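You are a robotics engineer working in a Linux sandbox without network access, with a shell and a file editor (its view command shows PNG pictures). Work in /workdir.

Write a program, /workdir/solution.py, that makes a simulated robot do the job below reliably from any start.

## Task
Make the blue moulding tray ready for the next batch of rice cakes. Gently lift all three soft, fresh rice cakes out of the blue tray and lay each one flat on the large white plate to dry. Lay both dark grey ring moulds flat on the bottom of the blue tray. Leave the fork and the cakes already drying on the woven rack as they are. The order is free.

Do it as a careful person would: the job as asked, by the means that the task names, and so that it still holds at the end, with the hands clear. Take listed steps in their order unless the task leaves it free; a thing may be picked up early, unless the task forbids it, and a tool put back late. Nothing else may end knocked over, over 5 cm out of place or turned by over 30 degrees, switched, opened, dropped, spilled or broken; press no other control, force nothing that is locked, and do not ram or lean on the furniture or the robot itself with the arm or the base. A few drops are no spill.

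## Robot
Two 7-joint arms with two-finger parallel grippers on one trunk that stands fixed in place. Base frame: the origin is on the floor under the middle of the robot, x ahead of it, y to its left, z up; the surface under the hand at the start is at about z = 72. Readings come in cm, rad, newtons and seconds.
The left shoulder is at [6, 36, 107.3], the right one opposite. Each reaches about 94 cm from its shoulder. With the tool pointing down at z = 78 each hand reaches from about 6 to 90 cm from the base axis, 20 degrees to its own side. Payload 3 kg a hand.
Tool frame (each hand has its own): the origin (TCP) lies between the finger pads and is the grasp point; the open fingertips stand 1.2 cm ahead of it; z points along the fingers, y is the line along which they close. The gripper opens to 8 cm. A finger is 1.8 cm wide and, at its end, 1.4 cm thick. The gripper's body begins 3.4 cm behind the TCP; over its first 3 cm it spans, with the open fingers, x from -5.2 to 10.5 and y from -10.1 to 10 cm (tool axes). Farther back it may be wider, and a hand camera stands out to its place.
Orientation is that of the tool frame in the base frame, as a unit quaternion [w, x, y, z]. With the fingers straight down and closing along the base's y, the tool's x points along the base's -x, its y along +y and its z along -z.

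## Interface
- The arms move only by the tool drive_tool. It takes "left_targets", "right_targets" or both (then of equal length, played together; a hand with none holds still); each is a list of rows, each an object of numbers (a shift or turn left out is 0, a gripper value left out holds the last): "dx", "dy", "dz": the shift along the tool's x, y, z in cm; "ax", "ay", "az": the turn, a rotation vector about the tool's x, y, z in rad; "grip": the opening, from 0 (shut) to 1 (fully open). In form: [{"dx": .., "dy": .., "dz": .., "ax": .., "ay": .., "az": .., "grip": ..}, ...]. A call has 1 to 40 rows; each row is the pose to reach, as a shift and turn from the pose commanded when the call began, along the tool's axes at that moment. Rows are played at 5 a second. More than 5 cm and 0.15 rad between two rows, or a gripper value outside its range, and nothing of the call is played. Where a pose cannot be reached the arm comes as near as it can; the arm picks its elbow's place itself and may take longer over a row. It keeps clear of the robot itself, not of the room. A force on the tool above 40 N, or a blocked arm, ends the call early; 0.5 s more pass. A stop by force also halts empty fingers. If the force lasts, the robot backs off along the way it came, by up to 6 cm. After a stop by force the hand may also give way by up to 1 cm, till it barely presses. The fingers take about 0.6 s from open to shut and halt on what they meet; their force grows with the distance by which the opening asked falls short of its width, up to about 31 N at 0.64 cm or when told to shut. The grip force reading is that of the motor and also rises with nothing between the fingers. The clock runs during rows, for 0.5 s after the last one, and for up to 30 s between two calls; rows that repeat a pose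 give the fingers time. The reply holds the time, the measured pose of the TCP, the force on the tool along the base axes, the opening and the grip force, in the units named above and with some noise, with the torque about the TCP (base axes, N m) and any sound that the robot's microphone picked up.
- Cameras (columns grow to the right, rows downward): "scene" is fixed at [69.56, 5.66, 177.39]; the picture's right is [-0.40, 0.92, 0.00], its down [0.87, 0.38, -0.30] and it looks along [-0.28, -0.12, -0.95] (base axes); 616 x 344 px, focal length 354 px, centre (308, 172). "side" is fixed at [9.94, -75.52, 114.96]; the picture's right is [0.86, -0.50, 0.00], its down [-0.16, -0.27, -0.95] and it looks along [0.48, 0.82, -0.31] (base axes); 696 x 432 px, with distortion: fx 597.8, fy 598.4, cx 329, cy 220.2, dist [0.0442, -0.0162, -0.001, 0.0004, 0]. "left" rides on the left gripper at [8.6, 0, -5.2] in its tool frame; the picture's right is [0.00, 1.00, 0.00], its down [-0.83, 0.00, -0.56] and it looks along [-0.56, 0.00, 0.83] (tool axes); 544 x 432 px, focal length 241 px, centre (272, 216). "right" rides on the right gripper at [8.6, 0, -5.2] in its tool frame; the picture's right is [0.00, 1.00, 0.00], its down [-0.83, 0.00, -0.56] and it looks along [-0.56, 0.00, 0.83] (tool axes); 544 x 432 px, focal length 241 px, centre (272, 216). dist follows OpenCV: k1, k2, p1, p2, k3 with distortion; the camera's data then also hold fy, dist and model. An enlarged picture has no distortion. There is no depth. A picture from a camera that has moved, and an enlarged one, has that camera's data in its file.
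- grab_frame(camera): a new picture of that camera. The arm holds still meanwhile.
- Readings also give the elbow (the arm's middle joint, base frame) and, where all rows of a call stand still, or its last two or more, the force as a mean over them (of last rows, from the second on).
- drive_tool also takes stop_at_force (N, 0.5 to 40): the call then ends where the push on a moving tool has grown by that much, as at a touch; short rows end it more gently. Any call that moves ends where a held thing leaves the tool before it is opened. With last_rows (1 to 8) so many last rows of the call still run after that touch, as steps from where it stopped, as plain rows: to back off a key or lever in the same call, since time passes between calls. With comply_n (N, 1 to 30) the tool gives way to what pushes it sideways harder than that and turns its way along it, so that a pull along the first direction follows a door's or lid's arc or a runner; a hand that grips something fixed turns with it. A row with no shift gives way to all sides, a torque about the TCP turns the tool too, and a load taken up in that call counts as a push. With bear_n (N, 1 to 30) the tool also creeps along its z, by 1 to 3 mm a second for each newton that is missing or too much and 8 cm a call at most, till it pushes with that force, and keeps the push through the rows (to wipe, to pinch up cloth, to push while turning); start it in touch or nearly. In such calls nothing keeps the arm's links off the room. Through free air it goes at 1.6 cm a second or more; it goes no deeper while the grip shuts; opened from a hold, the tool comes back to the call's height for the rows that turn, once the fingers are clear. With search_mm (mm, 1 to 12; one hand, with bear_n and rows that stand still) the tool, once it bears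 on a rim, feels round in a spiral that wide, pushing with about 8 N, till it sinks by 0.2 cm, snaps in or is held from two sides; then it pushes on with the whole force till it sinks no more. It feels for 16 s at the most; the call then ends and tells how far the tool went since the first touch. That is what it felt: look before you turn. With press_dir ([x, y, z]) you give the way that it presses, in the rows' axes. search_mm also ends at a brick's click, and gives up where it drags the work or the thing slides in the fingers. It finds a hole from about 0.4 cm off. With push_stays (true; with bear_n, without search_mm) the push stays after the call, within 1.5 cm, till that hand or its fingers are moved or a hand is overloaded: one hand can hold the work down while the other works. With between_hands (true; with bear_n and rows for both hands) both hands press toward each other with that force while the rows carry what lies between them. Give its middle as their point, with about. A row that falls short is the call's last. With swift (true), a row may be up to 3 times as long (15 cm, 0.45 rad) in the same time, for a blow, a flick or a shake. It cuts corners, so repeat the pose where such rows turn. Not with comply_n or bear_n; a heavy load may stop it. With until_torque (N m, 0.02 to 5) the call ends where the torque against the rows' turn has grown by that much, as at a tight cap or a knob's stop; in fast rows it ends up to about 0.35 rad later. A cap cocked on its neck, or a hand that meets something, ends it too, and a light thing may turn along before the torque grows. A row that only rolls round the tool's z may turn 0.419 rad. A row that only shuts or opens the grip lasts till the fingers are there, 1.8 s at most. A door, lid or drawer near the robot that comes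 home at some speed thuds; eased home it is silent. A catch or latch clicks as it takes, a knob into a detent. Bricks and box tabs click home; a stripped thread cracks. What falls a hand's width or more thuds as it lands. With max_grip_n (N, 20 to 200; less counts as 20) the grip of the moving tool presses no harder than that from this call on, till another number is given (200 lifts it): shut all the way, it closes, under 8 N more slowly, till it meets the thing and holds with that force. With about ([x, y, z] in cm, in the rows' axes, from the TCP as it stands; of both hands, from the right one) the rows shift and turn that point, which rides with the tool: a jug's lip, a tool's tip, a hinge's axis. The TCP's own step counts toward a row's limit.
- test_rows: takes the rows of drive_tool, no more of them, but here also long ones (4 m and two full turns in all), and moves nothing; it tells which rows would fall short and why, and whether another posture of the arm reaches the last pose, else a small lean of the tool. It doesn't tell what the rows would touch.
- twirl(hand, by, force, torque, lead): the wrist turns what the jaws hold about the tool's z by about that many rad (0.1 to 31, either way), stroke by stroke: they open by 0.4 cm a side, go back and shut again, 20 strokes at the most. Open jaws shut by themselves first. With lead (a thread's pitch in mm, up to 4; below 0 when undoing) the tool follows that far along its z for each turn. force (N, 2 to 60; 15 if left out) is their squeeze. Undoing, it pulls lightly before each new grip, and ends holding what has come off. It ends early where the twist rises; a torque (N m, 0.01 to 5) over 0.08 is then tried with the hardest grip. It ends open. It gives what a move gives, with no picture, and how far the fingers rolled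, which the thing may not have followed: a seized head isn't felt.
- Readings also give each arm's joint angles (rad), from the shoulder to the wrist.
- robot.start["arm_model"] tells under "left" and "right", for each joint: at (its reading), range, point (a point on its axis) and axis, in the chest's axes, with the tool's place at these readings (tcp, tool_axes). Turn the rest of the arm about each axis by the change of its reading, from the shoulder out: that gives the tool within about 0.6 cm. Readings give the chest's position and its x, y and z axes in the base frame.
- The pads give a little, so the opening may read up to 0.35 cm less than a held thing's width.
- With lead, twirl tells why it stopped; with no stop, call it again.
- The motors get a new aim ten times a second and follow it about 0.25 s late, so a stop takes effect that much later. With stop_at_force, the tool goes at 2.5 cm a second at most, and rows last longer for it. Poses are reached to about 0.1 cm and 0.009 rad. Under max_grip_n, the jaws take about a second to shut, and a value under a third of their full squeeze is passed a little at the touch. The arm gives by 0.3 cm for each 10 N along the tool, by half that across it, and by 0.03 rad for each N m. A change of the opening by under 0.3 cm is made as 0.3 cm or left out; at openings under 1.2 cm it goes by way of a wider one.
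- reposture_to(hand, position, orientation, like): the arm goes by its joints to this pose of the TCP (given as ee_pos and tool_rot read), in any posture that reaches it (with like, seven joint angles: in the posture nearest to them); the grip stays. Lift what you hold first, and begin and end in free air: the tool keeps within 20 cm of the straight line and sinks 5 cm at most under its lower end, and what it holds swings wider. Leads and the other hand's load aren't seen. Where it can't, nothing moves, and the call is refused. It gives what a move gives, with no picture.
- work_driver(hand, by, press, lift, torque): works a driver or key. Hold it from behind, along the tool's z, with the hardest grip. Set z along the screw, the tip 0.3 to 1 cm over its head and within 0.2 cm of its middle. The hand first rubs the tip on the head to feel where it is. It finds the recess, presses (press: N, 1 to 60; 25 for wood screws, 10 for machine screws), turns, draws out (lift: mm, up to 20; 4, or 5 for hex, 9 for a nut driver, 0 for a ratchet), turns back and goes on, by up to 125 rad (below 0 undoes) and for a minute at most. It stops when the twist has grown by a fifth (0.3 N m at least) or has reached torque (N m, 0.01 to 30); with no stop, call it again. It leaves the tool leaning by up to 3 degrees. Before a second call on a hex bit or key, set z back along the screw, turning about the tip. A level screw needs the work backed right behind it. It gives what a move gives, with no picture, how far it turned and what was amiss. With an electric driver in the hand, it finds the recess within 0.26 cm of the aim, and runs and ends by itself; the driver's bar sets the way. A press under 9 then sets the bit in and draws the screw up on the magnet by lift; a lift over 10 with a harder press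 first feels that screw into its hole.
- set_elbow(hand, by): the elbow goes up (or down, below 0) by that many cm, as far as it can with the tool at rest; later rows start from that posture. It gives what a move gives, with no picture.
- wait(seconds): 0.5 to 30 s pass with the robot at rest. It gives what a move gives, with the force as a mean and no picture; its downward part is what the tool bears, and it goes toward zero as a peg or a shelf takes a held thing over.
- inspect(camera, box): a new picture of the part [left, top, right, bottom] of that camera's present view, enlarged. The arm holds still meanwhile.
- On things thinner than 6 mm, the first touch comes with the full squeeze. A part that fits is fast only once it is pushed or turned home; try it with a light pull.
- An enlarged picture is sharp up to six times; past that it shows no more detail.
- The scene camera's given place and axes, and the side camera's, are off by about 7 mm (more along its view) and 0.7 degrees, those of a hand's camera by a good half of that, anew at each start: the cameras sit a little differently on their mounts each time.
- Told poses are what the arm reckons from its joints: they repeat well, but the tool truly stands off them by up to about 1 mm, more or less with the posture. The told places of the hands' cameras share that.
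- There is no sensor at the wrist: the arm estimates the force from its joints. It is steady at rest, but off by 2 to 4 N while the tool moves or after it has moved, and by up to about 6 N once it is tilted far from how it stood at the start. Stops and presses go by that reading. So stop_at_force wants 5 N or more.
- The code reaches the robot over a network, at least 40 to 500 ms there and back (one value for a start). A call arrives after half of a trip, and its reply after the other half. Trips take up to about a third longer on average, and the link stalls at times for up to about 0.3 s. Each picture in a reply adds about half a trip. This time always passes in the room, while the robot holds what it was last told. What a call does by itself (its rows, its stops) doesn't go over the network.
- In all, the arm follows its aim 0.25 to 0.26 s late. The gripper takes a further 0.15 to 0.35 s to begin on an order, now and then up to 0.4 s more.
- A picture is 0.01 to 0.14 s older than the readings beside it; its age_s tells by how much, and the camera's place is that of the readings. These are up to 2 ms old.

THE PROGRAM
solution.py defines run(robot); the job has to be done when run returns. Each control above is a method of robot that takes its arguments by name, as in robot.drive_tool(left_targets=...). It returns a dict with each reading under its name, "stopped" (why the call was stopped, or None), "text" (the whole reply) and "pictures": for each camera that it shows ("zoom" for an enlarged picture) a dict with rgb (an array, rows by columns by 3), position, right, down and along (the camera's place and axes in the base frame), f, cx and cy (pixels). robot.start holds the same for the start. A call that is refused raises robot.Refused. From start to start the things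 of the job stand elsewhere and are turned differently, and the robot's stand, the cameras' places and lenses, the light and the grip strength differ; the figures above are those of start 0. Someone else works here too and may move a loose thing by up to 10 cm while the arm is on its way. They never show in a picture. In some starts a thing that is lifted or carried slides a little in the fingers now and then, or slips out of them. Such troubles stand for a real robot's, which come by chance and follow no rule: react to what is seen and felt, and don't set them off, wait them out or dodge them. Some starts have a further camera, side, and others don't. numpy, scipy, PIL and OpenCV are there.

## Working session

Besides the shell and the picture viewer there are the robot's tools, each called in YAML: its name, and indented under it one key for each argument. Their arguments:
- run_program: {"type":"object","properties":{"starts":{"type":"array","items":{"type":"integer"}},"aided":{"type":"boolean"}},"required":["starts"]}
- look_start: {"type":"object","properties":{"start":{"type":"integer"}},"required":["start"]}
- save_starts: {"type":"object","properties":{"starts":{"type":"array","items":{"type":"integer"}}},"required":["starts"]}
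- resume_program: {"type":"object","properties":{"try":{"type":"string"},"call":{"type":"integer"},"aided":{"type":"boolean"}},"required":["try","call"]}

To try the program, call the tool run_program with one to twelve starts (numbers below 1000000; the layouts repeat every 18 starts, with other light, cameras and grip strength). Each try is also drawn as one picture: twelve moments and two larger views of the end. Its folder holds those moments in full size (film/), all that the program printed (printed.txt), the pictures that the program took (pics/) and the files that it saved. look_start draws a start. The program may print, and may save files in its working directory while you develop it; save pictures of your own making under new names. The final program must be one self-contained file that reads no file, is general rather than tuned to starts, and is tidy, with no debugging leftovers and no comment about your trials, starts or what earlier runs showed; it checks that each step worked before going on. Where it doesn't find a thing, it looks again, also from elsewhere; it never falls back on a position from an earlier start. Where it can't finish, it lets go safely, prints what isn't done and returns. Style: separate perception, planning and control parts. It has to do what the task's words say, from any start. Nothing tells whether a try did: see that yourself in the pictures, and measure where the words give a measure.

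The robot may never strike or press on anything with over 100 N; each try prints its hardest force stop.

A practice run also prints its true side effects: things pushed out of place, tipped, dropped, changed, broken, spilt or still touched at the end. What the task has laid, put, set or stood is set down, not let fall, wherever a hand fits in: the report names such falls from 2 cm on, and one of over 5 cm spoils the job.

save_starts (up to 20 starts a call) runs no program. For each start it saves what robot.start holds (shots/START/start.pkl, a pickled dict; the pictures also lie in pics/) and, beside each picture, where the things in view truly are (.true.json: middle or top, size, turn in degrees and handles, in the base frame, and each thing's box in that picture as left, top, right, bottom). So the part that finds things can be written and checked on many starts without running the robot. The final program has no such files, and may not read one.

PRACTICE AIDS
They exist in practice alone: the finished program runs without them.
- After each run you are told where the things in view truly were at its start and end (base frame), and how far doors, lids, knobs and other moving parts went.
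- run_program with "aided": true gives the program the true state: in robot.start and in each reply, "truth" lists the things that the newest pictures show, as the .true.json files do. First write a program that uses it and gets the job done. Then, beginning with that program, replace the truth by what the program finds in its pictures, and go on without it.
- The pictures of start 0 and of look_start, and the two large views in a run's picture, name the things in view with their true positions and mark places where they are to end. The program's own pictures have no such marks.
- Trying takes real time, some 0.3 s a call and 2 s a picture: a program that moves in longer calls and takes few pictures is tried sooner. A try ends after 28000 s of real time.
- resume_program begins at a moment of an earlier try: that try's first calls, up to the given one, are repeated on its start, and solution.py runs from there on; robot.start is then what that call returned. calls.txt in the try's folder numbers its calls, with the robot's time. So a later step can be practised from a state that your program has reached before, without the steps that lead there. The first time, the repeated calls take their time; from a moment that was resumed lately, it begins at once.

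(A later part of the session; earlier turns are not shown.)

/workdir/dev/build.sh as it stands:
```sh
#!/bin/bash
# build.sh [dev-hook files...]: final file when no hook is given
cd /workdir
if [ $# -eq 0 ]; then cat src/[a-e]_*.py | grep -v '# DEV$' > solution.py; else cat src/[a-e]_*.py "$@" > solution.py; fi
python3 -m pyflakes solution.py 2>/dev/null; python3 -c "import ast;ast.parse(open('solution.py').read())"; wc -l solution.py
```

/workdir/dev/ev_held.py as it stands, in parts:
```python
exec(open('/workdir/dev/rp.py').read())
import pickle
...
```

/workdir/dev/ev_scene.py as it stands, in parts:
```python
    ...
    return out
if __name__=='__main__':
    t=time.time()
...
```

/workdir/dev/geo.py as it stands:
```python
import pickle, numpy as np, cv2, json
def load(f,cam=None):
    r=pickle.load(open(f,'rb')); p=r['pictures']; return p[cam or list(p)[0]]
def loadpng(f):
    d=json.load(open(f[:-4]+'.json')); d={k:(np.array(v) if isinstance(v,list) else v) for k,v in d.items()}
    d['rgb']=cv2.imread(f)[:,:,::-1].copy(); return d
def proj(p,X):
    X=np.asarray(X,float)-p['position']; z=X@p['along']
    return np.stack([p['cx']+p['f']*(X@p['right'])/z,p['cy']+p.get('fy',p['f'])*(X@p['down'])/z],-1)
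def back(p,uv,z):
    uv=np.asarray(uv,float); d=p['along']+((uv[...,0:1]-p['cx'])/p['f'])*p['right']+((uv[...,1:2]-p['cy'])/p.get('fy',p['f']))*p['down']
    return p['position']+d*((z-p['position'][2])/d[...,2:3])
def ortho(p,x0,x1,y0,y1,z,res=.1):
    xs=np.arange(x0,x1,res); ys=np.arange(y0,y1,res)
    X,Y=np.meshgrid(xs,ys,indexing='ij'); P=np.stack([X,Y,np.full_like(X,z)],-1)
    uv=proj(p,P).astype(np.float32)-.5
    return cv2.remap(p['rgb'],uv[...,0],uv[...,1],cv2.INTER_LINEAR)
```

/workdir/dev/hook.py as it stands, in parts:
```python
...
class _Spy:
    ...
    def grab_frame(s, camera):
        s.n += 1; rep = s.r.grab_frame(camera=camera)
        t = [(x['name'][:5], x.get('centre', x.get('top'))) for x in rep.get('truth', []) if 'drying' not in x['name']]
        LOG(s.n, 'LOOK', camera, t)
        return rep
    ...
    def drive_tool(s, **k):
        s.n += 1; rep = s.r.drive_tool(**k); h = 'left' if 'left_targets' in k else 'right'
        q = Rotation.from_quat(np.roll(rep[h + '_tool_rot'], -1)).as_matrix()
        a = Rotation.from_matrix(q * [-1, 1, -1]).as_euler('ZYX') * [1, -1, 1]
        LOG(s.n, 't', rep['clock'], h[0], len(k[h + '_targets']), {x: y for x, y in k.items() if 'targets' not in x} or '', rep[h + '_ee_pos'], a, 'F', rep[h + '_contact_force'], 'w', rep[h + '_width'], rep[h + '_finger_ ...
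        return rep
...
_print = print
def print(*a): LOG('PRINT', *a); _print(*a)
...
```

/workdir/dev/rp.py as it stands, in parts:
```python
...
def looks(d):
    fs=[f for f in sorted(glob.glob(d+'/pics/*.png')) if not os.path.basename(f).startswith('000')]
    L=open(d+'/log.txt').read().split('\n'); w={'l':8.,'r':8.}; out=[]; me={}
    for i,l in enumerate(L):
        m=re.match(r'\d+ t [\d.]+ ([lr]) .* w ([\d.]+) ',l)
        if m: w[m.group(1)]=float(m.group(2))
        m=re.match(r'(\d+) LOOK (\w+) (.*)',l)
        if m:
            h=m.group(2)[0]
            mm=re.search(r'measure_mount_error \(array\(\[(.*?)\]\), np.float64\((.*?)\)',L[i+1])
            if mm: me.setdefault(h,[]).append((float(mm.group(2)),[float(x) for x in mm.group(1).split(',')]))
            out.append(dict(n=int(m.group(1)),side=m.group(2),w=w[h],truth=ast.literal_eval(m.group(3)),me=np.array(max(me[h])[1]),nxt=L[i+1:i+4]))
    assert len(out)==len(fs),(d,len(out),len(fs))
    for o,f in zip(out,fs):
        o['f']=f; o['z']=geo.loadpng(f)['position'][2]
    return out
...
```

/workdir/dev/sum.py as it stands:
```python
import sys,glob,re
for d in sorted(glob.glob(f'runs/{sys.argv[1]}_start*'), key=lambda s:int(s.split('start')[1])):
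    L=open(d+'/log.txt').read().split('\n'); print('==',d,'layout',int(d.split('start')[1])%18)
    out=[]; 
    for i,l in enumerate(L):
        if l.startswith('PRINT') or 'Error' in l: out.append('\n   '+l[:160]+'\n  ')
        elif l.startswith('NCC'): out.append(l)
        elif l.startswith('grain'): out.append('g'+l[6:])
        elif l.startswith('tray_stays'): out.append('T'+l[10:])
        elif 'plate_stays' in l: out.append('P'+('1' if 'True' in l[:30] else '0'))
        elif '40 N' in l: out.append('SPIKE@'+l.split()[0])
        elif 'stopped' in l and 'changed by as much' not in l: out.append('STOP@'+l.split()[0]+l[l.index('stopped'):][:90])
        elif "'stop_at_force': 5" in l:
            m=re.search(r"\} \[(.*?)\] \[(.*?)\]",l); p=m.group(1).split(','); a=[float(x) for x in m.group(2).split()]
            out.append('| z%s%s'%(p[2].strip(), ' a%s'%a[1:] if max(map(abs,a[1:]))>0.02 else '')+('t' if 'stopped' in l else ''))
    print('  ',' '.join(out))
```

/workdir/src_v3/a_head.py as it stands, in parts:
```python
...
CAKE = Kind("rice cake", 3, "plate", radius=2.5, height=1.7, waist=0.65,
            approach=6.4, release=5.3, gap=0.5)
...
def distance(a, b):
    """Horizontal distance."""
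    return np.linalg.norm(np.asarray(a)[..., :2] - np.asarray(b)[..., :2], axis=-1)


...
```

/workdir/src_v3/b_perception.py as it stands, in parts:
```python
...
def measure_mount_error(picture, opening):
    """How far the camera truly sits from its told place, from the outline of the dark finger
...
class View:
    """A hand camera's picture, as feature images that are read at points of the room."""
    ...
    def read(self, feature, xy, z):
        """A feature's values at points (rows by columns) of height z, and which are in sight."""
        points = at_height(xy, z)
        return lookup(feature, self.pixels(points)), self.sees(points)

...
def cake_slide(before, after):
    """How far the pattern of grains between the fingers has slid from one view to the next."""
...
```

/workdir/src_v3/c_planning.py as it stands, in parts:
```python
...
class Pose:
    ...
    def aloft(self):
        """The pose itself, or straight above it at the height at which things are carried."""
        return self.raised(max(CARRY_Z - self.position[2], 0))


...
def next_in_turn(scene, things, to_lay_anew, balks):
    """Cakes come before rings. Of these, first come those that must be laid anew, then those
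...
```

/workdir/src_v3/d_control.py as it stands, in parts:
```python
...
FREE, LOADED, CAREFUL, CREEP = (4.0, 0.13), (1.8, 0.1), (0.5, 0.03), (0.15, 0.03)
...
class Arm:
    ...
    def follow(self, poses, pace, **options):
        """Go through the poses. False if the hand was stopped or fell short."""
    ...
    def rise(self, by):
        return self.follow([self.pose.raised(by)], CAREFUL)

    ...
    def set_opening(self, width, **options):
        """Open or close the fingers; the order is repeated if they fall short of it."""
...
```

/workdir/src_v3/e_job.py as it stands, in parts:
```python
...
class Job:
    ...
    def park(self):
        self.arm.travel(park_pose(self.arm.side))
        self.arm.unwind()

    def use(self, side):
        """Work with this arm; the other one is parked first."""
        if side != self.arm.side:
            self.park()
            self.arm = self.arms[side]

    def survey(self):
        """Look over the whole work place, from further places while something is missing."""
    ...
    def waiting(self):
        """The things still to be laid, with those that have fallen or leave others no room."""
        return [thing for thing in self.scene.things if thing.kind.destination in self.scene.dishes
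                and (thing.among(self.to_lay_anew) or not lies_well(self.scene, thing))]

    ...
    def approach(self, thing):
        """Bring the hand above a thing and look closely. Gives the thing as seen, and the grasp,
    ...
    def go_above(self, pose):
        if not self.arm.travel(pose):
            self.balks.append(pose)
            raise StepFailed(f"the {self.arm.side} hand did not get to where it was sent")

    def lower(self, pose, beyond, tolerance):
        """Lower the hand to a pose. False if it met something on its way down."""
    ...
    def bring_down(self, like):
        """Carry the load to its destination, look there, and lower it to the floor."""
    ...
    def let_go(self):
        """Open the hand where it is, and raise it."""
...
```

```bash
cd /workdir; python3 dev/sum.py 026; ls runs/026_start91/pics/*.png | xargs -n1 basename | tr '\n' ' '; grep -n "NCC" -B9 runs/026_start91/log.txt | grep ' t ' | cut -c1-150
```

```text
== runs/026_start81 layout 9
   | z73.4t g1.48 NCC 0.92 [-1  0] g1.76 P1 | z74.49 | z73.43t g1.49 NCC 0.94 [-1  0] g1.62 P1 | z74.51 | z73.51 a[-0.1, 0.0]t g1.59 NCC 0.91 [-2  0] g1.34 P1 | z74.53 a[-0.1, -0.0] | z73.58t T 0.0 0.0 | z73.91t | z73.32t T 0.0 0.0 | z73.8t 
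   PRINT Done: the cakes lie on the plate and the rings in the tray.
  
== runs/026_start91 layout 1
   | z73.55t g1.72 NCC 0.93 [-2  0] g1.42 P0 g1.48 g1.14 P1 | z74.47 | z73.58t g1.83 NCC 0.98 [-1  0] g1.45 P1 | z74.69 a[-0.29, -0.01] | z73.66 a[-0.1, 0.0]t g1.45 NCC 0.92 [-2  0] g1.59 P1 | z74.61 a[-0.1, 0.0] | z73.29t T 0.0 0.0 | z73.81t | z73.43t T 0.25 0.0 | z73.87t 
   PRINT Done: the cakes lie on the plate and the rings in the tray.
  
== runs/026_start94 layout 4
   | z73.52t g1.79 NCC 0.97 [-2  0] g1.51 P1 | z74.59 | z73.54t g1.46 NCC 0.93 [-1  0] g1.25 P1 | z74.55 | z73.62 a[0.1, 0.0]t g1.59 NCC 0.89 [-2  0] g1.75 P1 | z74.67 a[0.09, 0.0] | z73.23t T 0.0 0.0 | z73.73t | z73.23t T 0.0 0.0 | z73.66t 
   PRINT Done: the cakes lie on the plate and the rings in the tray.
  
000_left.png 000_right.png 000_scene.png 000_side.png 004_right.png 006_right.png 009_right.png 019_right.png 021_right.png 024_right.png 026_right.png 029_right.png 039_right.png 042_right.png 044_right.png 047_right.png 057_right.png 059_right.png 062_right.png 072_right.png 076_right.png 078_right.png 082_right.png 092_right.png 094_right.png 097_right.png 106_right.png 109_right.png 111_right.png 113_right.png 124_right.png 133_right.png 136_right.png 138_right.png 142_left.png 152_left.png 161_left.png 164_left.png 166_left.png 21-10 t 20.9 r 16 {'stop_at_force': 10} [38.3, -4.92, 74.8] [ 0.01 -0.    0.  ] F [1.9, 0.3, 1.8] w 6.4 0.1 J [ 0.58  0.47  0.12  2.5  -0.3   0.18  0.
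22-11 t 24.1 r 16 {'stop_at_force': 5} [38.37, -4.92, 73.55] [ 0.01  0.   -0.  ] F [-0.3, 0.3, -0.3] w 6.4 0.2 J [ 0.61  0.51  0.1   2.49 -0.31  0.16 
23-12 t 25.4 r 1  [38.34, -4.96, 73.55] [-0. -0.  0.] F [-1.5, 0.0, 0.3] w 4.51 0.6 J [ 0.61  0.51  0.1   2.49 -0.31  0.15  1.  ]  
24-13 t 27.2 r 1  [38.34, -4.96, 73.55] [-0.  0.  0.] F [-1.3, -0.1, 0.3] w 3.92 0.7 J [ 0.61  0.51  0.1   2.49 -0.31  0.15  1.  ]  
25-14 t 29.1 r 6  [38.29, -4.99, 74.78] [-0.  0.  0.] F [-1.7, -1.2, 0.0] w 3.92 0.4 J [ 0.59  0.47  0.12  2.5  -0.3   0.18  0.99]  
27-16 t 31.1 r 5  [38.34, -4.97, 75.42] [-0. -0.  0.] F [0.0, -0.3, 0.0] w 3.92 0.3 J [ 0.58  0.45  0.13  2.51 -0.29  0.2   0.98]  
72-40 t 81.8 r 16 {'stop_at_force': 10} [33.35, -13.13, 74.76] [ 2.1  0.  -0. ] F [-0.4, 0.6, 0.0] w 6.4 0.1 J [ 0.6   0.37 -0.    2.77 -0.43 -0.   -1
73-41 t 84.8 r 16 {'stop_at_force': 5} [33.31, -13.1, 73.58] [ 2.1  0.  -0. ] F [1.0, -1.7, 1.1] w 6.4 0.1 J [ 0.64  0.41 -0.04  2.76 -0.43 -0.04 -1.0
74-42 t 86.1 r 1  [33.3, -13.11, 73.58] [ 2.1  0.  -0. ] F [0.8, -1.4, 0.4] w 4.51 0.3 J [ 0.64  0.41 -0.04  2.76 -0.43 -0.04 -1.07]  
75-43 t 87.9 r 1  [33.29, -13.1, 73.58] [ 2.1  0.  -0. ] F [-0.6, -1.0, 1.1] w 3.85 0.6 J [ 0.64  0.41 -0.04  2.76 -0.43 -0.04 -1.07]  
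76-44 t 89.8 r 6  [33.24, -13.16, 74.77] [ 2.11  0.   -0.  ] F [-0.7, 1.3, 0.9] w 4.03 0.2 J [ 0.6   0.37 -0.    2.77 -0.44 -0.   -1.08]  
78-46 t 91.7 r 5  [33.26, -13.18, 75.46] [ 2.11 -0.   -0.  ] F [-0.1, -1.9, 1.2] w 4.03 0.1 J [ 0.57  0.34  0.02  2.78 -0.43  0.02 -1.09]  
114-68 t 140.6 r 15 {'stop_at_force': 10} [39.29, -15.2, 74.82] [ 2.7 -0.1 -0. ] F [0.2, -0.2, 0.7] w 6.4 0.1 J [ 0.66  0.41 -0.19  2.67 -0.64  0.01 -
115-69 t 143.9 r 16 {'stop_at_force': 5} [39.39, -15.05, 73.66] [ 2.7 -0.1  0. ] F [-0.3, 0.4, 0.2] w 6.4 0.4 J [ 0.67  0.46 -0.19  2.65 -0.64 -0.01 -
116-70 t 145.2 r 1  [39.36, -15.21, 73.68] [ 2.7  -0.1   0.01] F [-0.5, -0.8, 0.5] w 4.51 0.1 J [ 0.7   0.46 -0.22  2.65 -0.64 -0.01 -1.55]  
117-71 t 147.0 r 1  [39.39, -15.18, 73.68] [ 2.7  -0.1   0.01] F [-2.1, 0.5, 0.2] w 3.92 0.2 J [ 0.69  0.46 -0.22  2.65 -0.64 -0.01 -1.55]  
118-72 t 148.9 r 6  [39.35, -15.17, 74.82] [ 2.7  -0.1   0.01] F [1.7, 1.3, 0.5] w 3.92 0.1 J [ 0.67  0.41 -0.19  2.67 -0.64  0.02 -1.57]  
120-74 t 150.9 r 5  [39.39, -15.15, 75.55] [ 2.7  -0.1   0.01] F [0.9, 0.2, -1.1] w 3.92 0.1 J [ 0.64  0.38 -0.17  2.67 -0.63  0.04 -1.58]  
```

```bash
cd /workdir; cat > dev/lifts.py <<'E'
"""pairs of lift pictures of unlogged runs: python3 dev/lifts.py RUN..."""
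exec(open('/workdir/dev/rp.py').read())
import cv2,json
def pairs(d):
    fs=[f for f in sorted(glob.glob(d+'/pics/*.png')) if not os.path.basename(f).startswith('000')]
    P=[json.load(open(f[:-3]+'json')) for f in fs]
    for i in range(len(fs)-1):
        dp=np.subtract(P[i+1]['position'],P[i]['position'])
        if abs(dp[2]-0.7)<0.15 and np.hypot(*dp[:2])<0.3: yield fs[0],fs[i-1],fs[i],fs[i+1],fs[i+2]
if __name__=='__main__':
  for r in sys.argv[1:]:
    for d in sorted(glob.glob(f'/workdir/runs/{r}_start*')):
        out=[]; me=None
        for f0,fh,a,b,c in pairs(d):
            if me is None: me=measure_mount_error(geo.loadpng(f0),8.0)[0]
            va,vb,vc=(View(geo.loadpng(f),me,4.0,True) for f in (a,b,c))
            out.append('%s:%.2f/%.2f'%(os.path.basename(a)[:3],cake_slide(va,vb),cake_slide(vb,vc)))
        print(d[-11:],*out)
E
python3 dev/lifts.py 023 024 026
```

```text
023_start78 019:0.10/0.05 052:0.05/0.05 086:0.10/0.25
023_start79 019:0.10/0.05 052:0.05/0.07 086:0.10/0.16
023_start80 019:0.05/0.05 057:0.10/0.11 090:0.10/0.11
023_start81 019:0.05/0.05 052:0.05/0.05 086:0.90/1.57 111:0.05/0.07
023_start82 019:0.10/0.05 052:0.05/0.05 086:0.10/0.11
023_start83 019:0.10/0.05 057:0.05/0.00 091:0.15/0.10
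023_start84 019:0.10/0.14 054:0.05/0.21 088:0.10/0.16
023_start85 019:0.10/0.07 052:0.10/0.10 087:0.15/0.11
023_start86 019:0.10/0.05 052:0.05/0.05 086:0.10/0.20
024_start87 019:0.10/0.07 052:0.05/0.05 085:0.10/0.11
024_start88 019:0.10/0.05 052:0.05/0.05 086:0.15/0.20
024_start89 019:0.05/0.05 052:0.05/0.05 086:0.10/0.16
024_start90 019:0.10/0.05 059:0.05/0.00 092:0.10/0.07
024_start91 019:0.10/0.05 052:0.64/0.91 078:0.16/0.69 103:0.59/0.45 127:0.05/0.05 157:0.05/0.05
024_start92 019:0.10/0.21 054:0.10/0.00 087:0.15/0.51
024_start93 019:0.10/0.05 052:0.05/0.05 086:0.05/0.16
024_start94 019:0.10/0.14 063:0.05/0.05 101:0.15/0.10 132:0.88/1.64 156:0.59/1.19
024_start95 020:0.05/0.05 057:0.05/0.21 090:0.10/0.07
026_start81 019:0.05/0.05 052:0.05/0.00 086:0.10/0.15
026_start91 019:0.10/0.05 057:0.05/0.18 092:0.10/0.16
026_start94 019:0.10/0.14 052:0.05/0.05 085:0.10/0.11
```

```bash
cd /workdir; python3 - <<'E'
import cv2,numpy as np,json
L=[('023_start81','086'),('026_start81','086'),('024_start91','052'),('026_start91','057'),('024_start91','078'),('024_start91','080'),('026_start91','092'),('026_start91','094')]
ims=[]
for d,n in L:
    f=f'runs/{d}/pics/{n}_right.png'; im=cv2.imread(f); j=json.load(open(f[:-3]+'json')); print(d,n,j['position'],j['along'])
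    crop=cv2.resize(im[210:400,170:380],None,fx=2.2,fy=2.2,interpolation=cv2.INTER_CUBIC); cv2.putText(crop,d+':'+n,(5,20),0,0.6,(0,255,255),2); ims.append(crop)
cv2.imwrite('/tmp/o.png',np.vstack([np.hstack(ims[i:i+4]) for i in range(0,len(ims),4)]))
E
```

```text
023_start81 086 [46.18, -9.83, 80.79] [-0.3951, 0.2675, -0.8789]
026_start81 086 [46.13, -9.86, 80.69] [-0.3996, 0.2677, -0.8768]
024_start91 052 [28.83, -5.54, 79.97] [0.2829, -0.4893, -0.825]
026_start91 057 [37.59, -20.54, 80.0] [-0.2865, 0.4851, -0.8262]
024_start91 078 [31.2, -12.46, 80.05] [0.5289, -0.1882, -0.8276]
024_start91 080 [31.2, -12.45, 80.74] [0.5286, -0.1885, -0.8276]
026_start91 092 [46.6, -18.49, 80.92] [-0.4322, 0.1975, -0.8799]
026_start91 094 [46.64, -18.52, 81.61] [-0.4323, 0.1974, -0.8798]
```

View /tmp/o.png

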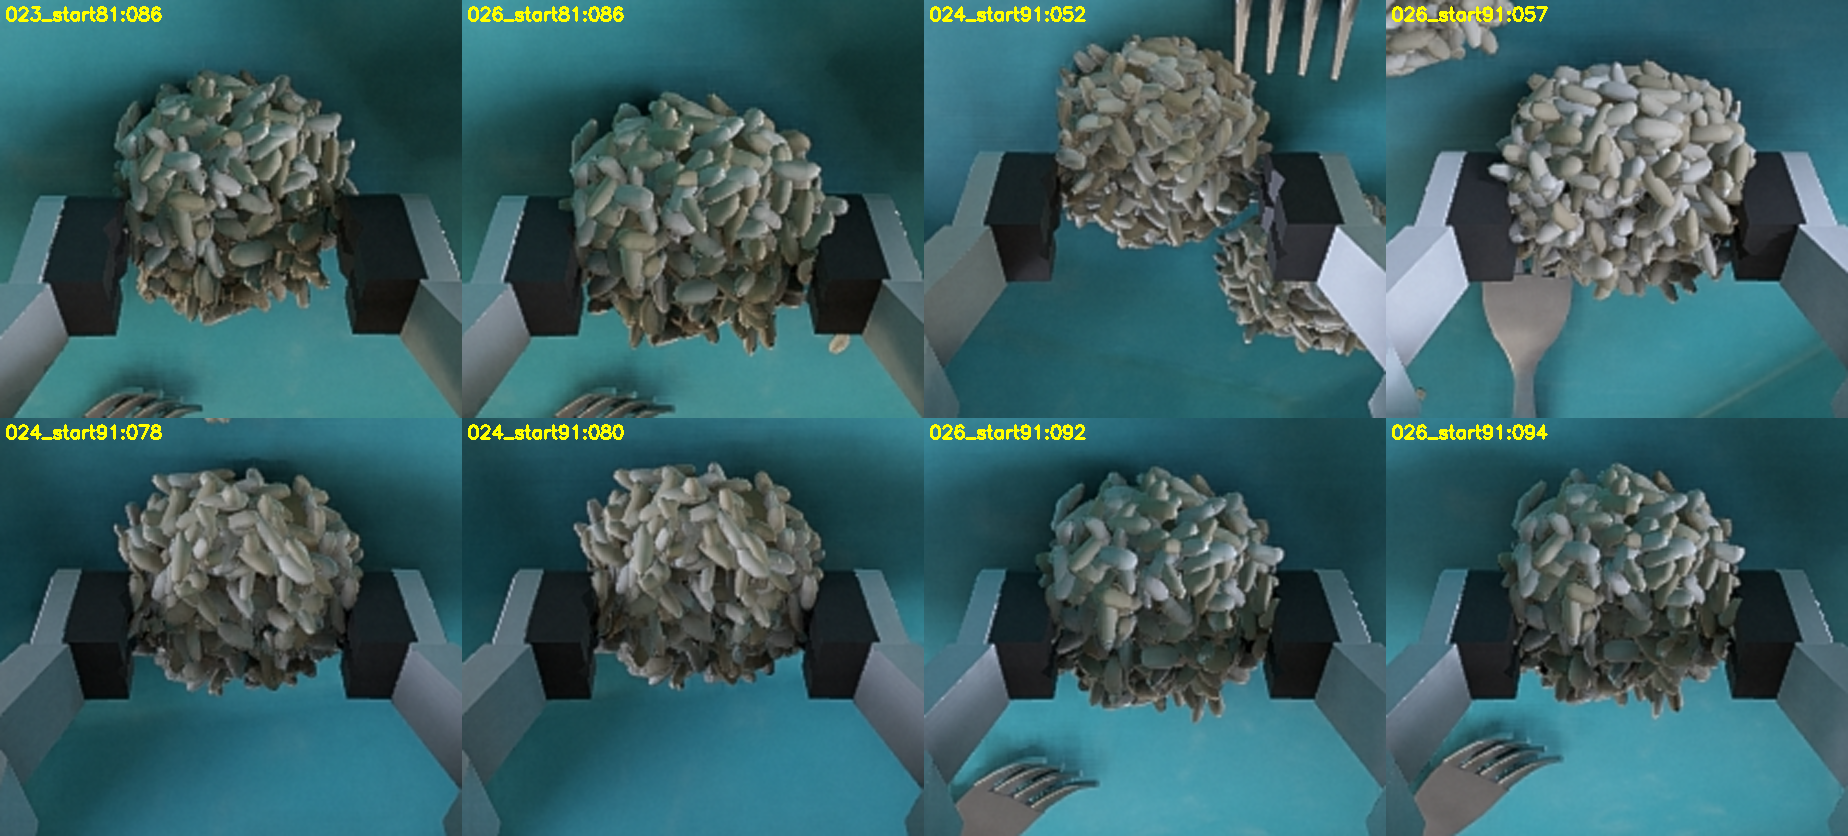

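```bash
cd /workdir; cat > dev/exp_trace.py <<'E'

def _run(robot):
    r = robot.r
    def d(rows, **k):
        rep = r.drive_tool(right_targets=rows, **k); return rep
    def sample(t0, rep, n=2.6):
        out = ['%.1f:%.2f' % (rep['clock'] - t0, rep['right_width'])]
        while rep['clock'] - t0 < n:
            rep = r.test_rows(right_targets=[{'dz': 0.1}])
            if 'right_width' not in rep: rep = r.grab_frame(camera='right')
            s = '%.2f' % rep['right_width']
            if not out[-1].endswith(s): out.append('%.1f:%s' % (rep['clock'] - t0, s))
        return out
    for mode in ('one', 'two', 'small'):
        for k in range(3):
            d([{'grip': 0.8}]); rep = r.wait(seconds=1)
            if mode == 'two': d([{'grip': 4.5 / 8}]); rep = r.wait(seconds=1)
            if mode == 'small': d([{'grip': 4.35 / 8}]); rep = r.wait(seconds=1)
            t0, w0 = rep['clock'], rep['right_width']
            rep = d([{'grip': 4.05 / 8, 'dx': 0.05}])
            out = sample(t0, rep)
            a = d([{'dz': -0.5}, {'dz': -1}])['right_width']; b = d([{'dz': 0.5}, {'dz': 1}])['right_width']
            _print(mode, w0, *out, '| moves', a, b)
E
dev/build.sh dev/hook.py dev/exp_trace.py; grep -l "slipped" runs/*/printed.txt
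```

```text
1333 solution.py
runs/016_start54/printed.txt
runs/016_start55/printed.txt
runs/016_start56/printed.txt
runs/016_start60/printed.txt
runs/019_start49/printed.txt
runs/019_start58/printed.txt
runs/019_start61/printed.txt
runs/020_start61/printed.txt
runs/020_start62/printed.txt
runs/020_start63/printed.txt
runs/020_start64/printed.txt
runs/024_start91/printed.txt
```

run_program:
  starts: [91,81]
  aided: true

```text
start 91: the program crashed; ended at 5 s after 5 calls; force stops 0; side effects: none; picture: runs/027_start91/film.png
truly, at the start (base frame, cm): fresh rice cake middle [33.3, -13.2, 73.0]; dinner plate middle [75.1, -11.8, 73.5], turned 4.0 degrees; fresh rice cake middle [39.4, -15.2, 73.0]; fresh rice cake middle [38.7, -4.9, 73.0]; ring mould middle [53.8, -2.3, 72.6], turned 61.0 degrees; blue tray top [33.8, -8.0, 72.3], turned -89.0 degrees; ring mould middle [74.9, 10.2, 72.8], turned -97.0 degrees; drying rice cake middle [62.0, 18.6, 72.7], turned 154.0 degrees; drying rice cake middle [67.4, 18.7, 72.8], turned -113.0 degrees; drying rice cake middle [62.1, 24.2, 72.7], turned -110.0 degrees; drying rice cake middle [67.3, 23.9, 72.8], turned -97.0 degrees; drying rice cake middle [55.7, 18.1, 72.7], turned 67.0 degrees; drying rice cake middle [55.6, 24.0, 72.7], turned -154.0 degrees; drying rice cake middle [72.7, 18.7, 72.8], turned 64.0 degrees; drying rice cake middle [62.0, 29.6, 72.7], turned -11.0 degrees; drying rice cake middle [67.3, 29.2, 72.8], turned 6.0 degrees
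truly, at the end (base frame, cm): fresh rice cake middle [33.3, -13.2, 73.0]; dinner plate middle [75.1, -11.8, 73.5], turned 4.0 degrees; fresh rice cake middle [39.4, -15.2, 73.0]; fresh rice cake middle [38.7, -4.9, 73.0]; ring mould middle [53.8, -2.3, 72.6], turned 61.0 degrees; blue tray top [33.8, -8.0, 72.3], turned -89.0 degrees; ring mould middle [74.9, 10.2, 72.8], turned -97.0 degrees; drying rice cake middle [62.0, 18.6, 72.7], turned 154.0 degrees; drying rice cake middle [67.4, 18.7, 72.8], turned -113.0 degrees; drying rice cake middle [62.1, 24.2, 72.7], turned -110.0 degrees; drying rice cake middle [67.3, 23.9, 72.8], turned -97.0 degrees; drying rice cake middle [55.7, 18.1, 72.7], turned 67.0 degrees; drying rice cake middle [55.6, 24.0, 72.7], turned -154.0 degrees; drying rice cake middle [72.7, 18.7, 72.8], turned 64.0 degrees; drying rice cake middle [62.0, 29.6, 72.7], turned -11.0 degrees; drying rice cake middle [67.3, 29.2, 72.8], turned 6.0 degrees
Traceback (most recent call last):
  File "solution.py", line 1308, in run
    try: _run(_Spy(robot))
         ~~~~^^^^^^^^^^^^^
  File "solution.py", line 1331, in _run
    out = sample(t0, rep)
  File "solution.py", line 1321, in sample
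    s = '%.2f' % rep['right_width']
                 ~~~^^^^^^^^^^^^^^^
KeyError: 'right_width'

start 81: the program crashed; ended at 4 s after 5 calls; force stops 0; side effects: none; picture: runs/027_start81/film.png
truly, at the start (base frame, cm): fresh rice cake middle [33.3, -3.2, 73.0]; dinner plate middle [69.7, -4.9, 73.4], turned -76.0 degrees; fresh rice cake middle [39.4, -5.2, 73.0]; fresh rice cake middle [38.7, 5.1, 73.0]; ring mould middle [58.4, 19.2, 72.6], turned -161.0 degrees; blue tray top [33.9, 2.0, 72.3], turned -89.0 degrees; ring mould middle [75.0, 19.3, 72.8], turned -147.0 degrees; drying rice cake middle [55.7, 28.1, 72.7], turned 67.0 degrees; drying rice cake middle [62.0, 28.6, 72.7], turned 154.0 degrees; drying rice cake middle [55.6, 34.0, 72.7], turned -154.0 degrees; drying rice cake middle [62.1, 34.2, 72.7], turned -110.0 degrees; drying rice cake middle [67.4, 28.7, 72.8], turned -113.0 degrees; drying rice cake middle [49.4, 29.3, 72.7], turned -82.0 degrees; drying rice cake middle [67.3, 33.9, 72.8], turned -97.0 degrees; drying rice cake middle [49.2, 35.1, 72.7], turned 144.0 degrees; drying rice cake middle [62.0, 39.6, 72.7], turned -11.0 degrees
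truly, at the end (base frame, cm): fresh rice cake middle [33.3, -3.2, 73.0]; dinner plate middle [69.7, -4.9, 73.4], turned -76.0 degrees; fresh rice cake middle [39.4, -5.2, 73.0]; fresh rice cake middle [38.7, 5.1, 73.0]; ring mould middle [58.4, 19.2, 72.6], turned -161.0 degrees; blue tray top [33.9, 2.0, 72.3], turned -89.0 degrees; ring mould middle [75.0, 19.3, 72.8], turned -147.0 degrees; drying rice cake middle [55.7, 28.1, 72.7], turned 67.0 degrees; drying rice cake middle [62.0, 28.6, 72.7], turned 154.0 degrees; drying rice cake middle [55.6, 34.0, 72.7], turned -154.0 degrees; drying rice cake middle [62.1, 34.2, 72.7], turned -110.0 degrees; drying rice cake middle [67.4, 28.7, 72.8], turned -113.0 degrees; drying rice cake middle [49.4, 29.3, 72.7], turned -82.0 degrees; drying rice cake middle [67.3, 33.9, 72.8], turned -97.0 degrees; drying rice cake middle [49.2, 35.1, 72.7], turned 144.0 degrees; drying rice cake middle [62.0, 39.6, 72.7], turned -11.0 degrees
Traceback (most recent call last):
  File "solution.py", line 1308, in run
    try: _run(_Spy(robot))
         ~~~~^^^^^^^^^^^^^
  File "solution.py", line 1331, in _run
    out = sample(t0, rep)
  File "solution.py", line 1321, in sample
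    s = '%.2f' % rep['right_width']
                 ~~~^^^^^^^^^^^^^^^
KeyError: 'right_width'
```

```bash
cd /workdir; cat > dev/exp_trace.py <<'E'

def _run(robot):
    r = robot.r
    def d(rows, **k):
        rep = r.drive_tool(right_targets=rows, **k); return rep
    def pic(): return r.grab_frame(camera='right')['pictures']['right']['rgb'].astype(np.float32).mean(2)
    d([{'grip': 4.0 / 8}]); w_ref = r.wait(seconds=2)['right_width']; ref = pic()
    d([{'grip': 5.0 / 8}]); w_ref2 = r.wait(seconds=2)['right_width']; ref2 = pic()
    tpl = ref[335:365, 170:215]
    def shift(im):
        m = cv2.matchTemplate(im[335:365, 100:240], tpl, cv2.TM_CCOEFF_NORMED)[0]; i = int(np.clip(m.argmax(), 1, len(m) - 2))
        return i + 0.5 * (m[i - 1] - m[i + 1]) / (m[i - 1] - 2 * m[i] + m[i + 1]) - 70
    k = (w_ref2 - w_ref) / shift(ref2)
    for mode in ('one', 'two', 'small'):
        for _ in range(2):
            d([{'grip': 0.8}]); rep = r.wait(seconds=1)
            if mode == 'two': d([{'grip': 4.5 / 8}]); rep = r.wait(seconds=1)
            if mode == 'small': d([{'grip': 4.35 / 8}]); rep = r.wait(seconds=1)
            t0, w0 = rep['clock'], rep['right_width']
            rep = d([{'grip': 4.05 / 8, 'dx': 0.05}])
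            out = ['%.1f:%.2f' % (rep['clock'] - t0, rep['right_width'])]
            for i in range(16):
                _time.sleep(0.05); out.append('%.2f' % (w_ref + k * shift(pic())))
            a = d([{'dz': -0.5}, {'dz': -1}]); b = d([{'dz': 0.5}, {'dz': 1}])['right_width']
            _print(mode, w0, *out, '| moves', round(a['clock'] - t0 - 0.9, 1), a['right_width'], b)
E
dev/build.sh dev/hook.py dev/exp_trace.py
```

```text
1335 solution.py
```

run_program:
  starts: [91,81]
  aided: true

```text
start 91: the program ran to its end; ended at 91 s after 140 calls; force stops 0; side effects: none; picture: runs/028_start91/film.png
truly, at the start (base frame, cm): fresh rice cake middle [33.3, -13.2, 73.0]; dinner plate middle [75.1, -11.8, 73.5], turned 4.0 degrees; fresh rice cake middle [39.4, -15.2, 73.0]; fresh rice cake middle [38.7, -4.9, 73.0]; ring mould middle [53.8, -2.3, 72.6], turned 61.0 degrees; blue tray top [33.8, -8.0, 72.3], turned -89.0 degrees; ring mould middle [74.9, 10.2, 72.8], turned -97.0 degrees; drying rice cake middle [62.0, 18.6, 72.7], turned 154.0 degrees; drying rice cake middle [67.4, 18.7, 72.8], turned -113.0 degrees; drying rice cake middle [62.1, 24.2, 72.7], turned -110.0 degrees; drying rice cake middle [67.3, 23.9, 72.8], turned -97.0 degrees; drying rice cake middle [55.7, 18.1, 72.7], turned 67.0 degrees; drying rice cake middle [55.6, 24.0, 72.7], turned -154.0 degrees; drying rice cake middle [72.7, 18.7, 72.8], turned 64.0 degrees; drying rice cake middle [62.0, 29.6, 72.7], turned -11.0 degrees; drying rice cake middle [67.3, 29.2, 72.8], turned 6.0 degrees
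truly, at the end (base frame, cm): fresh rice cake middle [33.3, -13.2, 73.0]; dinner plate middle [75.1, -11.8, 73.5], turned 4.0 degrees; fresh rice cake middle [39.4, -15.2, 73.0]; fresh rice cake middle [38.7, -4.9, 73.0]; ring mould middle [53.8, -2.3, 72.6], turned 61.0 degrees; blue tray top [33.8, -8.0, 72.3], turned -89.0 degrees; ring mould middle [74.9, 10.2, 72.8], turned -97.0 degrees; drying rice cake middle [62.0, 18.6, 72.7], turned 154.0 degrees; drying rice cake middle [67.4, 18.7, 72.8], turned -113.0 degrees; drying rice cake middle [62.1, 24.2, 72.7], turned -110.0 degrees; drying rice cake middle [67.3, 23.9, 72.8], turned -97.0 degrees; drying rice cake middle [55.7, 18.1, 72.7], turned 67.0 degrees; drying rice cake middle [55.6, 24.0, 72.7], turned -154.0 degrees; drying rice cake middle [72.7, 18.7, 72.8], turned 64.0 degrees; drying rice cake middle [62.0, 29.6, 72.7], turned -11.0 degrees; drying rice cake middle [67.3, 29.2, 72.8], turned 6.0 degrees
one 6.4 1.1:3.99 3.99 3.99 3.99 3.99 3.99 3.99 3.99 3.99 3.99 3.99 3.99 3.99 3.99 3.99 3.99 3.99 | moves 6.7 3.99 3.99
one 6.4 1.3:3.99 3.99 3.99 3.99 3.99 3.99 3.99 3.99 3.99 3.99 3.99 3.99 3.99 3.99 3.99 3.99 3.99 | moves 6.8 3.99 3.99
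two 4.51 1.1:3.99 3.99 3.99 3.99 3.99 3.99 3.99 3.99 3.99 3.99 3.99 3.99 3.99 3.99 3.99 3.99 3.99 | moves 6.7 3.99 3.99
two 4.51 1.5:3.99 3.99 3.99 3.99 3.99 3.99 3.99 3.99 3.99 3.99 3.99 3.99 3.99 3.99 3.99 3.99 3.99 | moves 7.0 3.99 3.99
small 4.41 1.4:3.99 3.99 3.99 3.99 3.99 3.99 3.99 3.99 3.99 3.99 3.99 3.99 3.99 3.99 3.99 3.99 3.99 | moves 6.9 3.99 3.99
small 4.41 1.4:3.99 3.99 3.99 3.99 3.99 3.99 3.99 3.99 3.99 3.99 3.99 3.99 3.99 3.99 3.99 3.99 3.99 | moves 6.9 3.99 3.99

start 81: the program ran to its end; ended at 71 s after 140 calls; force stops 0; side effects: none; picture: runs/028_start81/film.png
truly, at the start (base frame, cm): fresh rice cake middle [33.3, -3.2, 73.0]; dinner plate middle [69.7, -4.9, 73.4], turned -76.0 degrees; fresh rice cake middle [39.4, -5.2, 73.0]; fresh rice cake middle [38.7, 5.1, 73.0]; ring mould middle [58.4, 19.2, 72.6], turned -161.0 degrees; blue tray top [33.9, 2.0, 72.3], turned -89.0 degrees; ring mould middle [75.0, 19.3, 72.8], turned -147.0 degrees; drying rice cake middle [55.7, 28.1, 72.7], turned 67.0 degrees; drying rice cake middle [62.0, 28.6, 72.7], turned 154.0 degrees; drying rice cake middle [55.6, 34.0, 72.7], turned -154.0 degrees; drying rice cake middle [62.1, 34.2, 72.7], turned -110.0 degrees; drying rice cake middle [67.4, 28.7, 72.8], turned -113.0 degrees; drying rice cake middle [49.4, 29.3, 72.7], turned -82.0 degrees; drying rice cake middle [67.3, 33.9, 72.8], turned -97.0 degrees; drying rice cake middle [49.2, 35.1, 72.7], turned 144.0 degrees; drying rice cake middle [62.0, 39.6, 72.7], turned -11.0 degrees
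truly, at the end (base frame, cm): fresh rice cake middle [33.3, -3.2, 73.0]; dinner plate middle [69.7, -4.9, 73.4], turned -76.0 degrees; fresh rice cake middle [39.4, -5.2, 73.0]; fresh rice cake middle [38.7, 5.1, 73.0]; ring mould middle [58.4, 19.2, 72.6], turned -161.0 degrees; blue tray top [33.9, 2.0, 72.3], turned -89.0 degrees; ring mould middle [75.0, 19.3, 72.8], turned -147.0 degrees; drying rice cake middle [55.7, 28.1, 72.7], turned 67.0 degrees; drying rice cake middle [62.0, 28.6, 72.7], turned 154.0 degrees; drying rice cake middle [55.6, 34.0, 72.7], turned -154.0 degrees; drying rice cake middle [62.1, 34.2, 72.7], turned -110.0 degrees; drying rice cake middle [67.4, 28.7, 72.8], turned -113.0 degrees; drying rice cake middle [49.4, 29.3, 72.7], turned -82.0 degrees; drying rice cake middle [67.3, 33.9, 72.8], turned -97.0 degrees; drying rice cake middle [49.2, 35.1, 72.7], turned 144.0 degrees; drying rice cake middle [62.0, 39.6, 72.7], turned -11.0 degrees
one 6.4 1.2:4.00 4.00 4.00 4.00 4.00 4.00 4.00 4.00 4.00 4.00 4.00 4.00 4.00 4.00 4.00 4.00 4.00 | moves 4.0 4.0 4.0
one 6.4 1.1:4.00 4.00 4.00 4.00 4.00 4.00 4.00 4.00 4.00 4.00 4.00 4.00 4.00 4.00 4.00 4.00 4.00 | moves 3.9 4.0 4.0
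two 4.5 1.0:4.00 4.00 4.00 4.00 4.00 4.00 4.00 4.00 4.00 4.00 4.00 4.00 4.00 4.00 4.00 4.00 4.00 | moves 3.9 4.0 4.0
two 4.5 1.2:4.00 4.00 4.00 4.00 4.00 4.00 4.00 4.00 4.00 4.00 4.00 4.00 4.00 4.00 4.00 4.00 4.00 | moves 4.0 4.0 4.0
small 4.4 1.3:4.00 4.00 4.00 4.00 4.00 4.00 4.00 4.00 4.00 4.00 4.00 4.00 4.00 4.00 4.00 4.00 4.00 | moves 4.2 4.0 4.0
small 4.4 1.3:4.00 4.00 4.00 4.00 4.00 4.00 4.00 4.00 4.00 4.00 4.00 4.00 4.00 4.00 4.00 4.00 4.00 | moves 4.1 4.0 4.0
```

```bash
cd /workdir; cat > dev/exp_trace2.py <<'E'

def _run(robot):
    r = robot.r
    seed = int(abs(robot.start['right_ee_pos'][0] * 100 + robot.start['left_ee_pos'][1] * 1000))
    job = Job(robot); job.use('right'); arm = job.arm
    sign = [1]
    def d(rows, **k):
        sign[0] *= -1
        arm.readings = r.drive_tool(right_targets=rows, left_targets=[{'dz': sign[0] * (i + 1) / len(rows)} for i in range(len(rows))], **k); return arm.readings
    def pic(): return r.grab_frame(camera='right')['pictures']['right']['rgb'].astype(np.float32).mean(2)
    def cake_z():
        rep = r.grab_frame(camera='right')
        return min((t for t in rep['truth'] if t['name'] == 'fresh rice cake'), key=lambda t: distance(t['centre'], arm.pose.position))['centre'][2] - arm.pose.position[2]
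    for k in range(3):
        job.survey()
        things = [t for t in job.waiting() if t.kind is CAKE and t.support == 'tray']
        thing, pose = job.approach(next_in_turn(job.scene, things, [], []))
        job.go_above(pose)
        arm.set_opening(4.0); w_ref = r.wait(seconds=0.5)['right_width']; ref = pic()
        arm.set_opening(5.0); w_ref2 = r.wait(seconds=0.5)['right_width']; ref2 = pic()
        tpl = ref[335:365, 170:215]
        def shift(im):
            m = cv2.matchTemplate(im[335:365, 100:240], tpl, cv2.TM_CCOEFF_NORMED)[0]; i = int(np.clip(m.argmax(), 1, len(m) - 2))
            return i + 0.5 * (m[i - 1] - m[i + 1]) / (m[i - 1] - 2 * m[i] + m[i + 1]) - 70
        g = (w_ref2 - w_ref) / shift(ref2)
        arm.set_opening(CAKE.approach); job.lower(pose, 0.7, 0.6); z0 = cake_z()
        mode = ('one', 'two', 'ramp')[(k + seed) % 3]
        if mode == 'two': arm.set_opening(4.5)
        t0, w0 = arm.readings['clock'], arm.opening
        rep = d([{'grip': w / 8} for w in (np.linspace(6.4, 4.0, 9)[1:] if mode == 'ramp' else [4.0])])
        out = ['%.1f:%.2f' % (rep['clock'] - t0, rep['right_width'])]
        for i in range(20):
            out.append('%.2f' % (w_ref + g * shift(pic())))
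        rep = r.wait(seconds=0.5)
        arm.load = CAKE; job.scene.things.remove(thing)
        arm.rise(1.9); s1 = cake_z() - z0; w1 = arm.opening
        arm.follow([arm.pose.aloft()], LOADED); s2 = cake_z() - z0
        _print(mode, w0, *out, '| t %.1f' % (rep['clock'] - t0 - 0.5), w1, 'sag %.2f %.2f' % (s1, s2), pose.angles)
        try: job.bring_down(pose.angles)
        except StepFailed as e: _print(e)
        job.let_go()
    job.park()
E
dev/build.sh dev/hook.py dev/exp_trace2.py
```

```text
1352 solution.py
```

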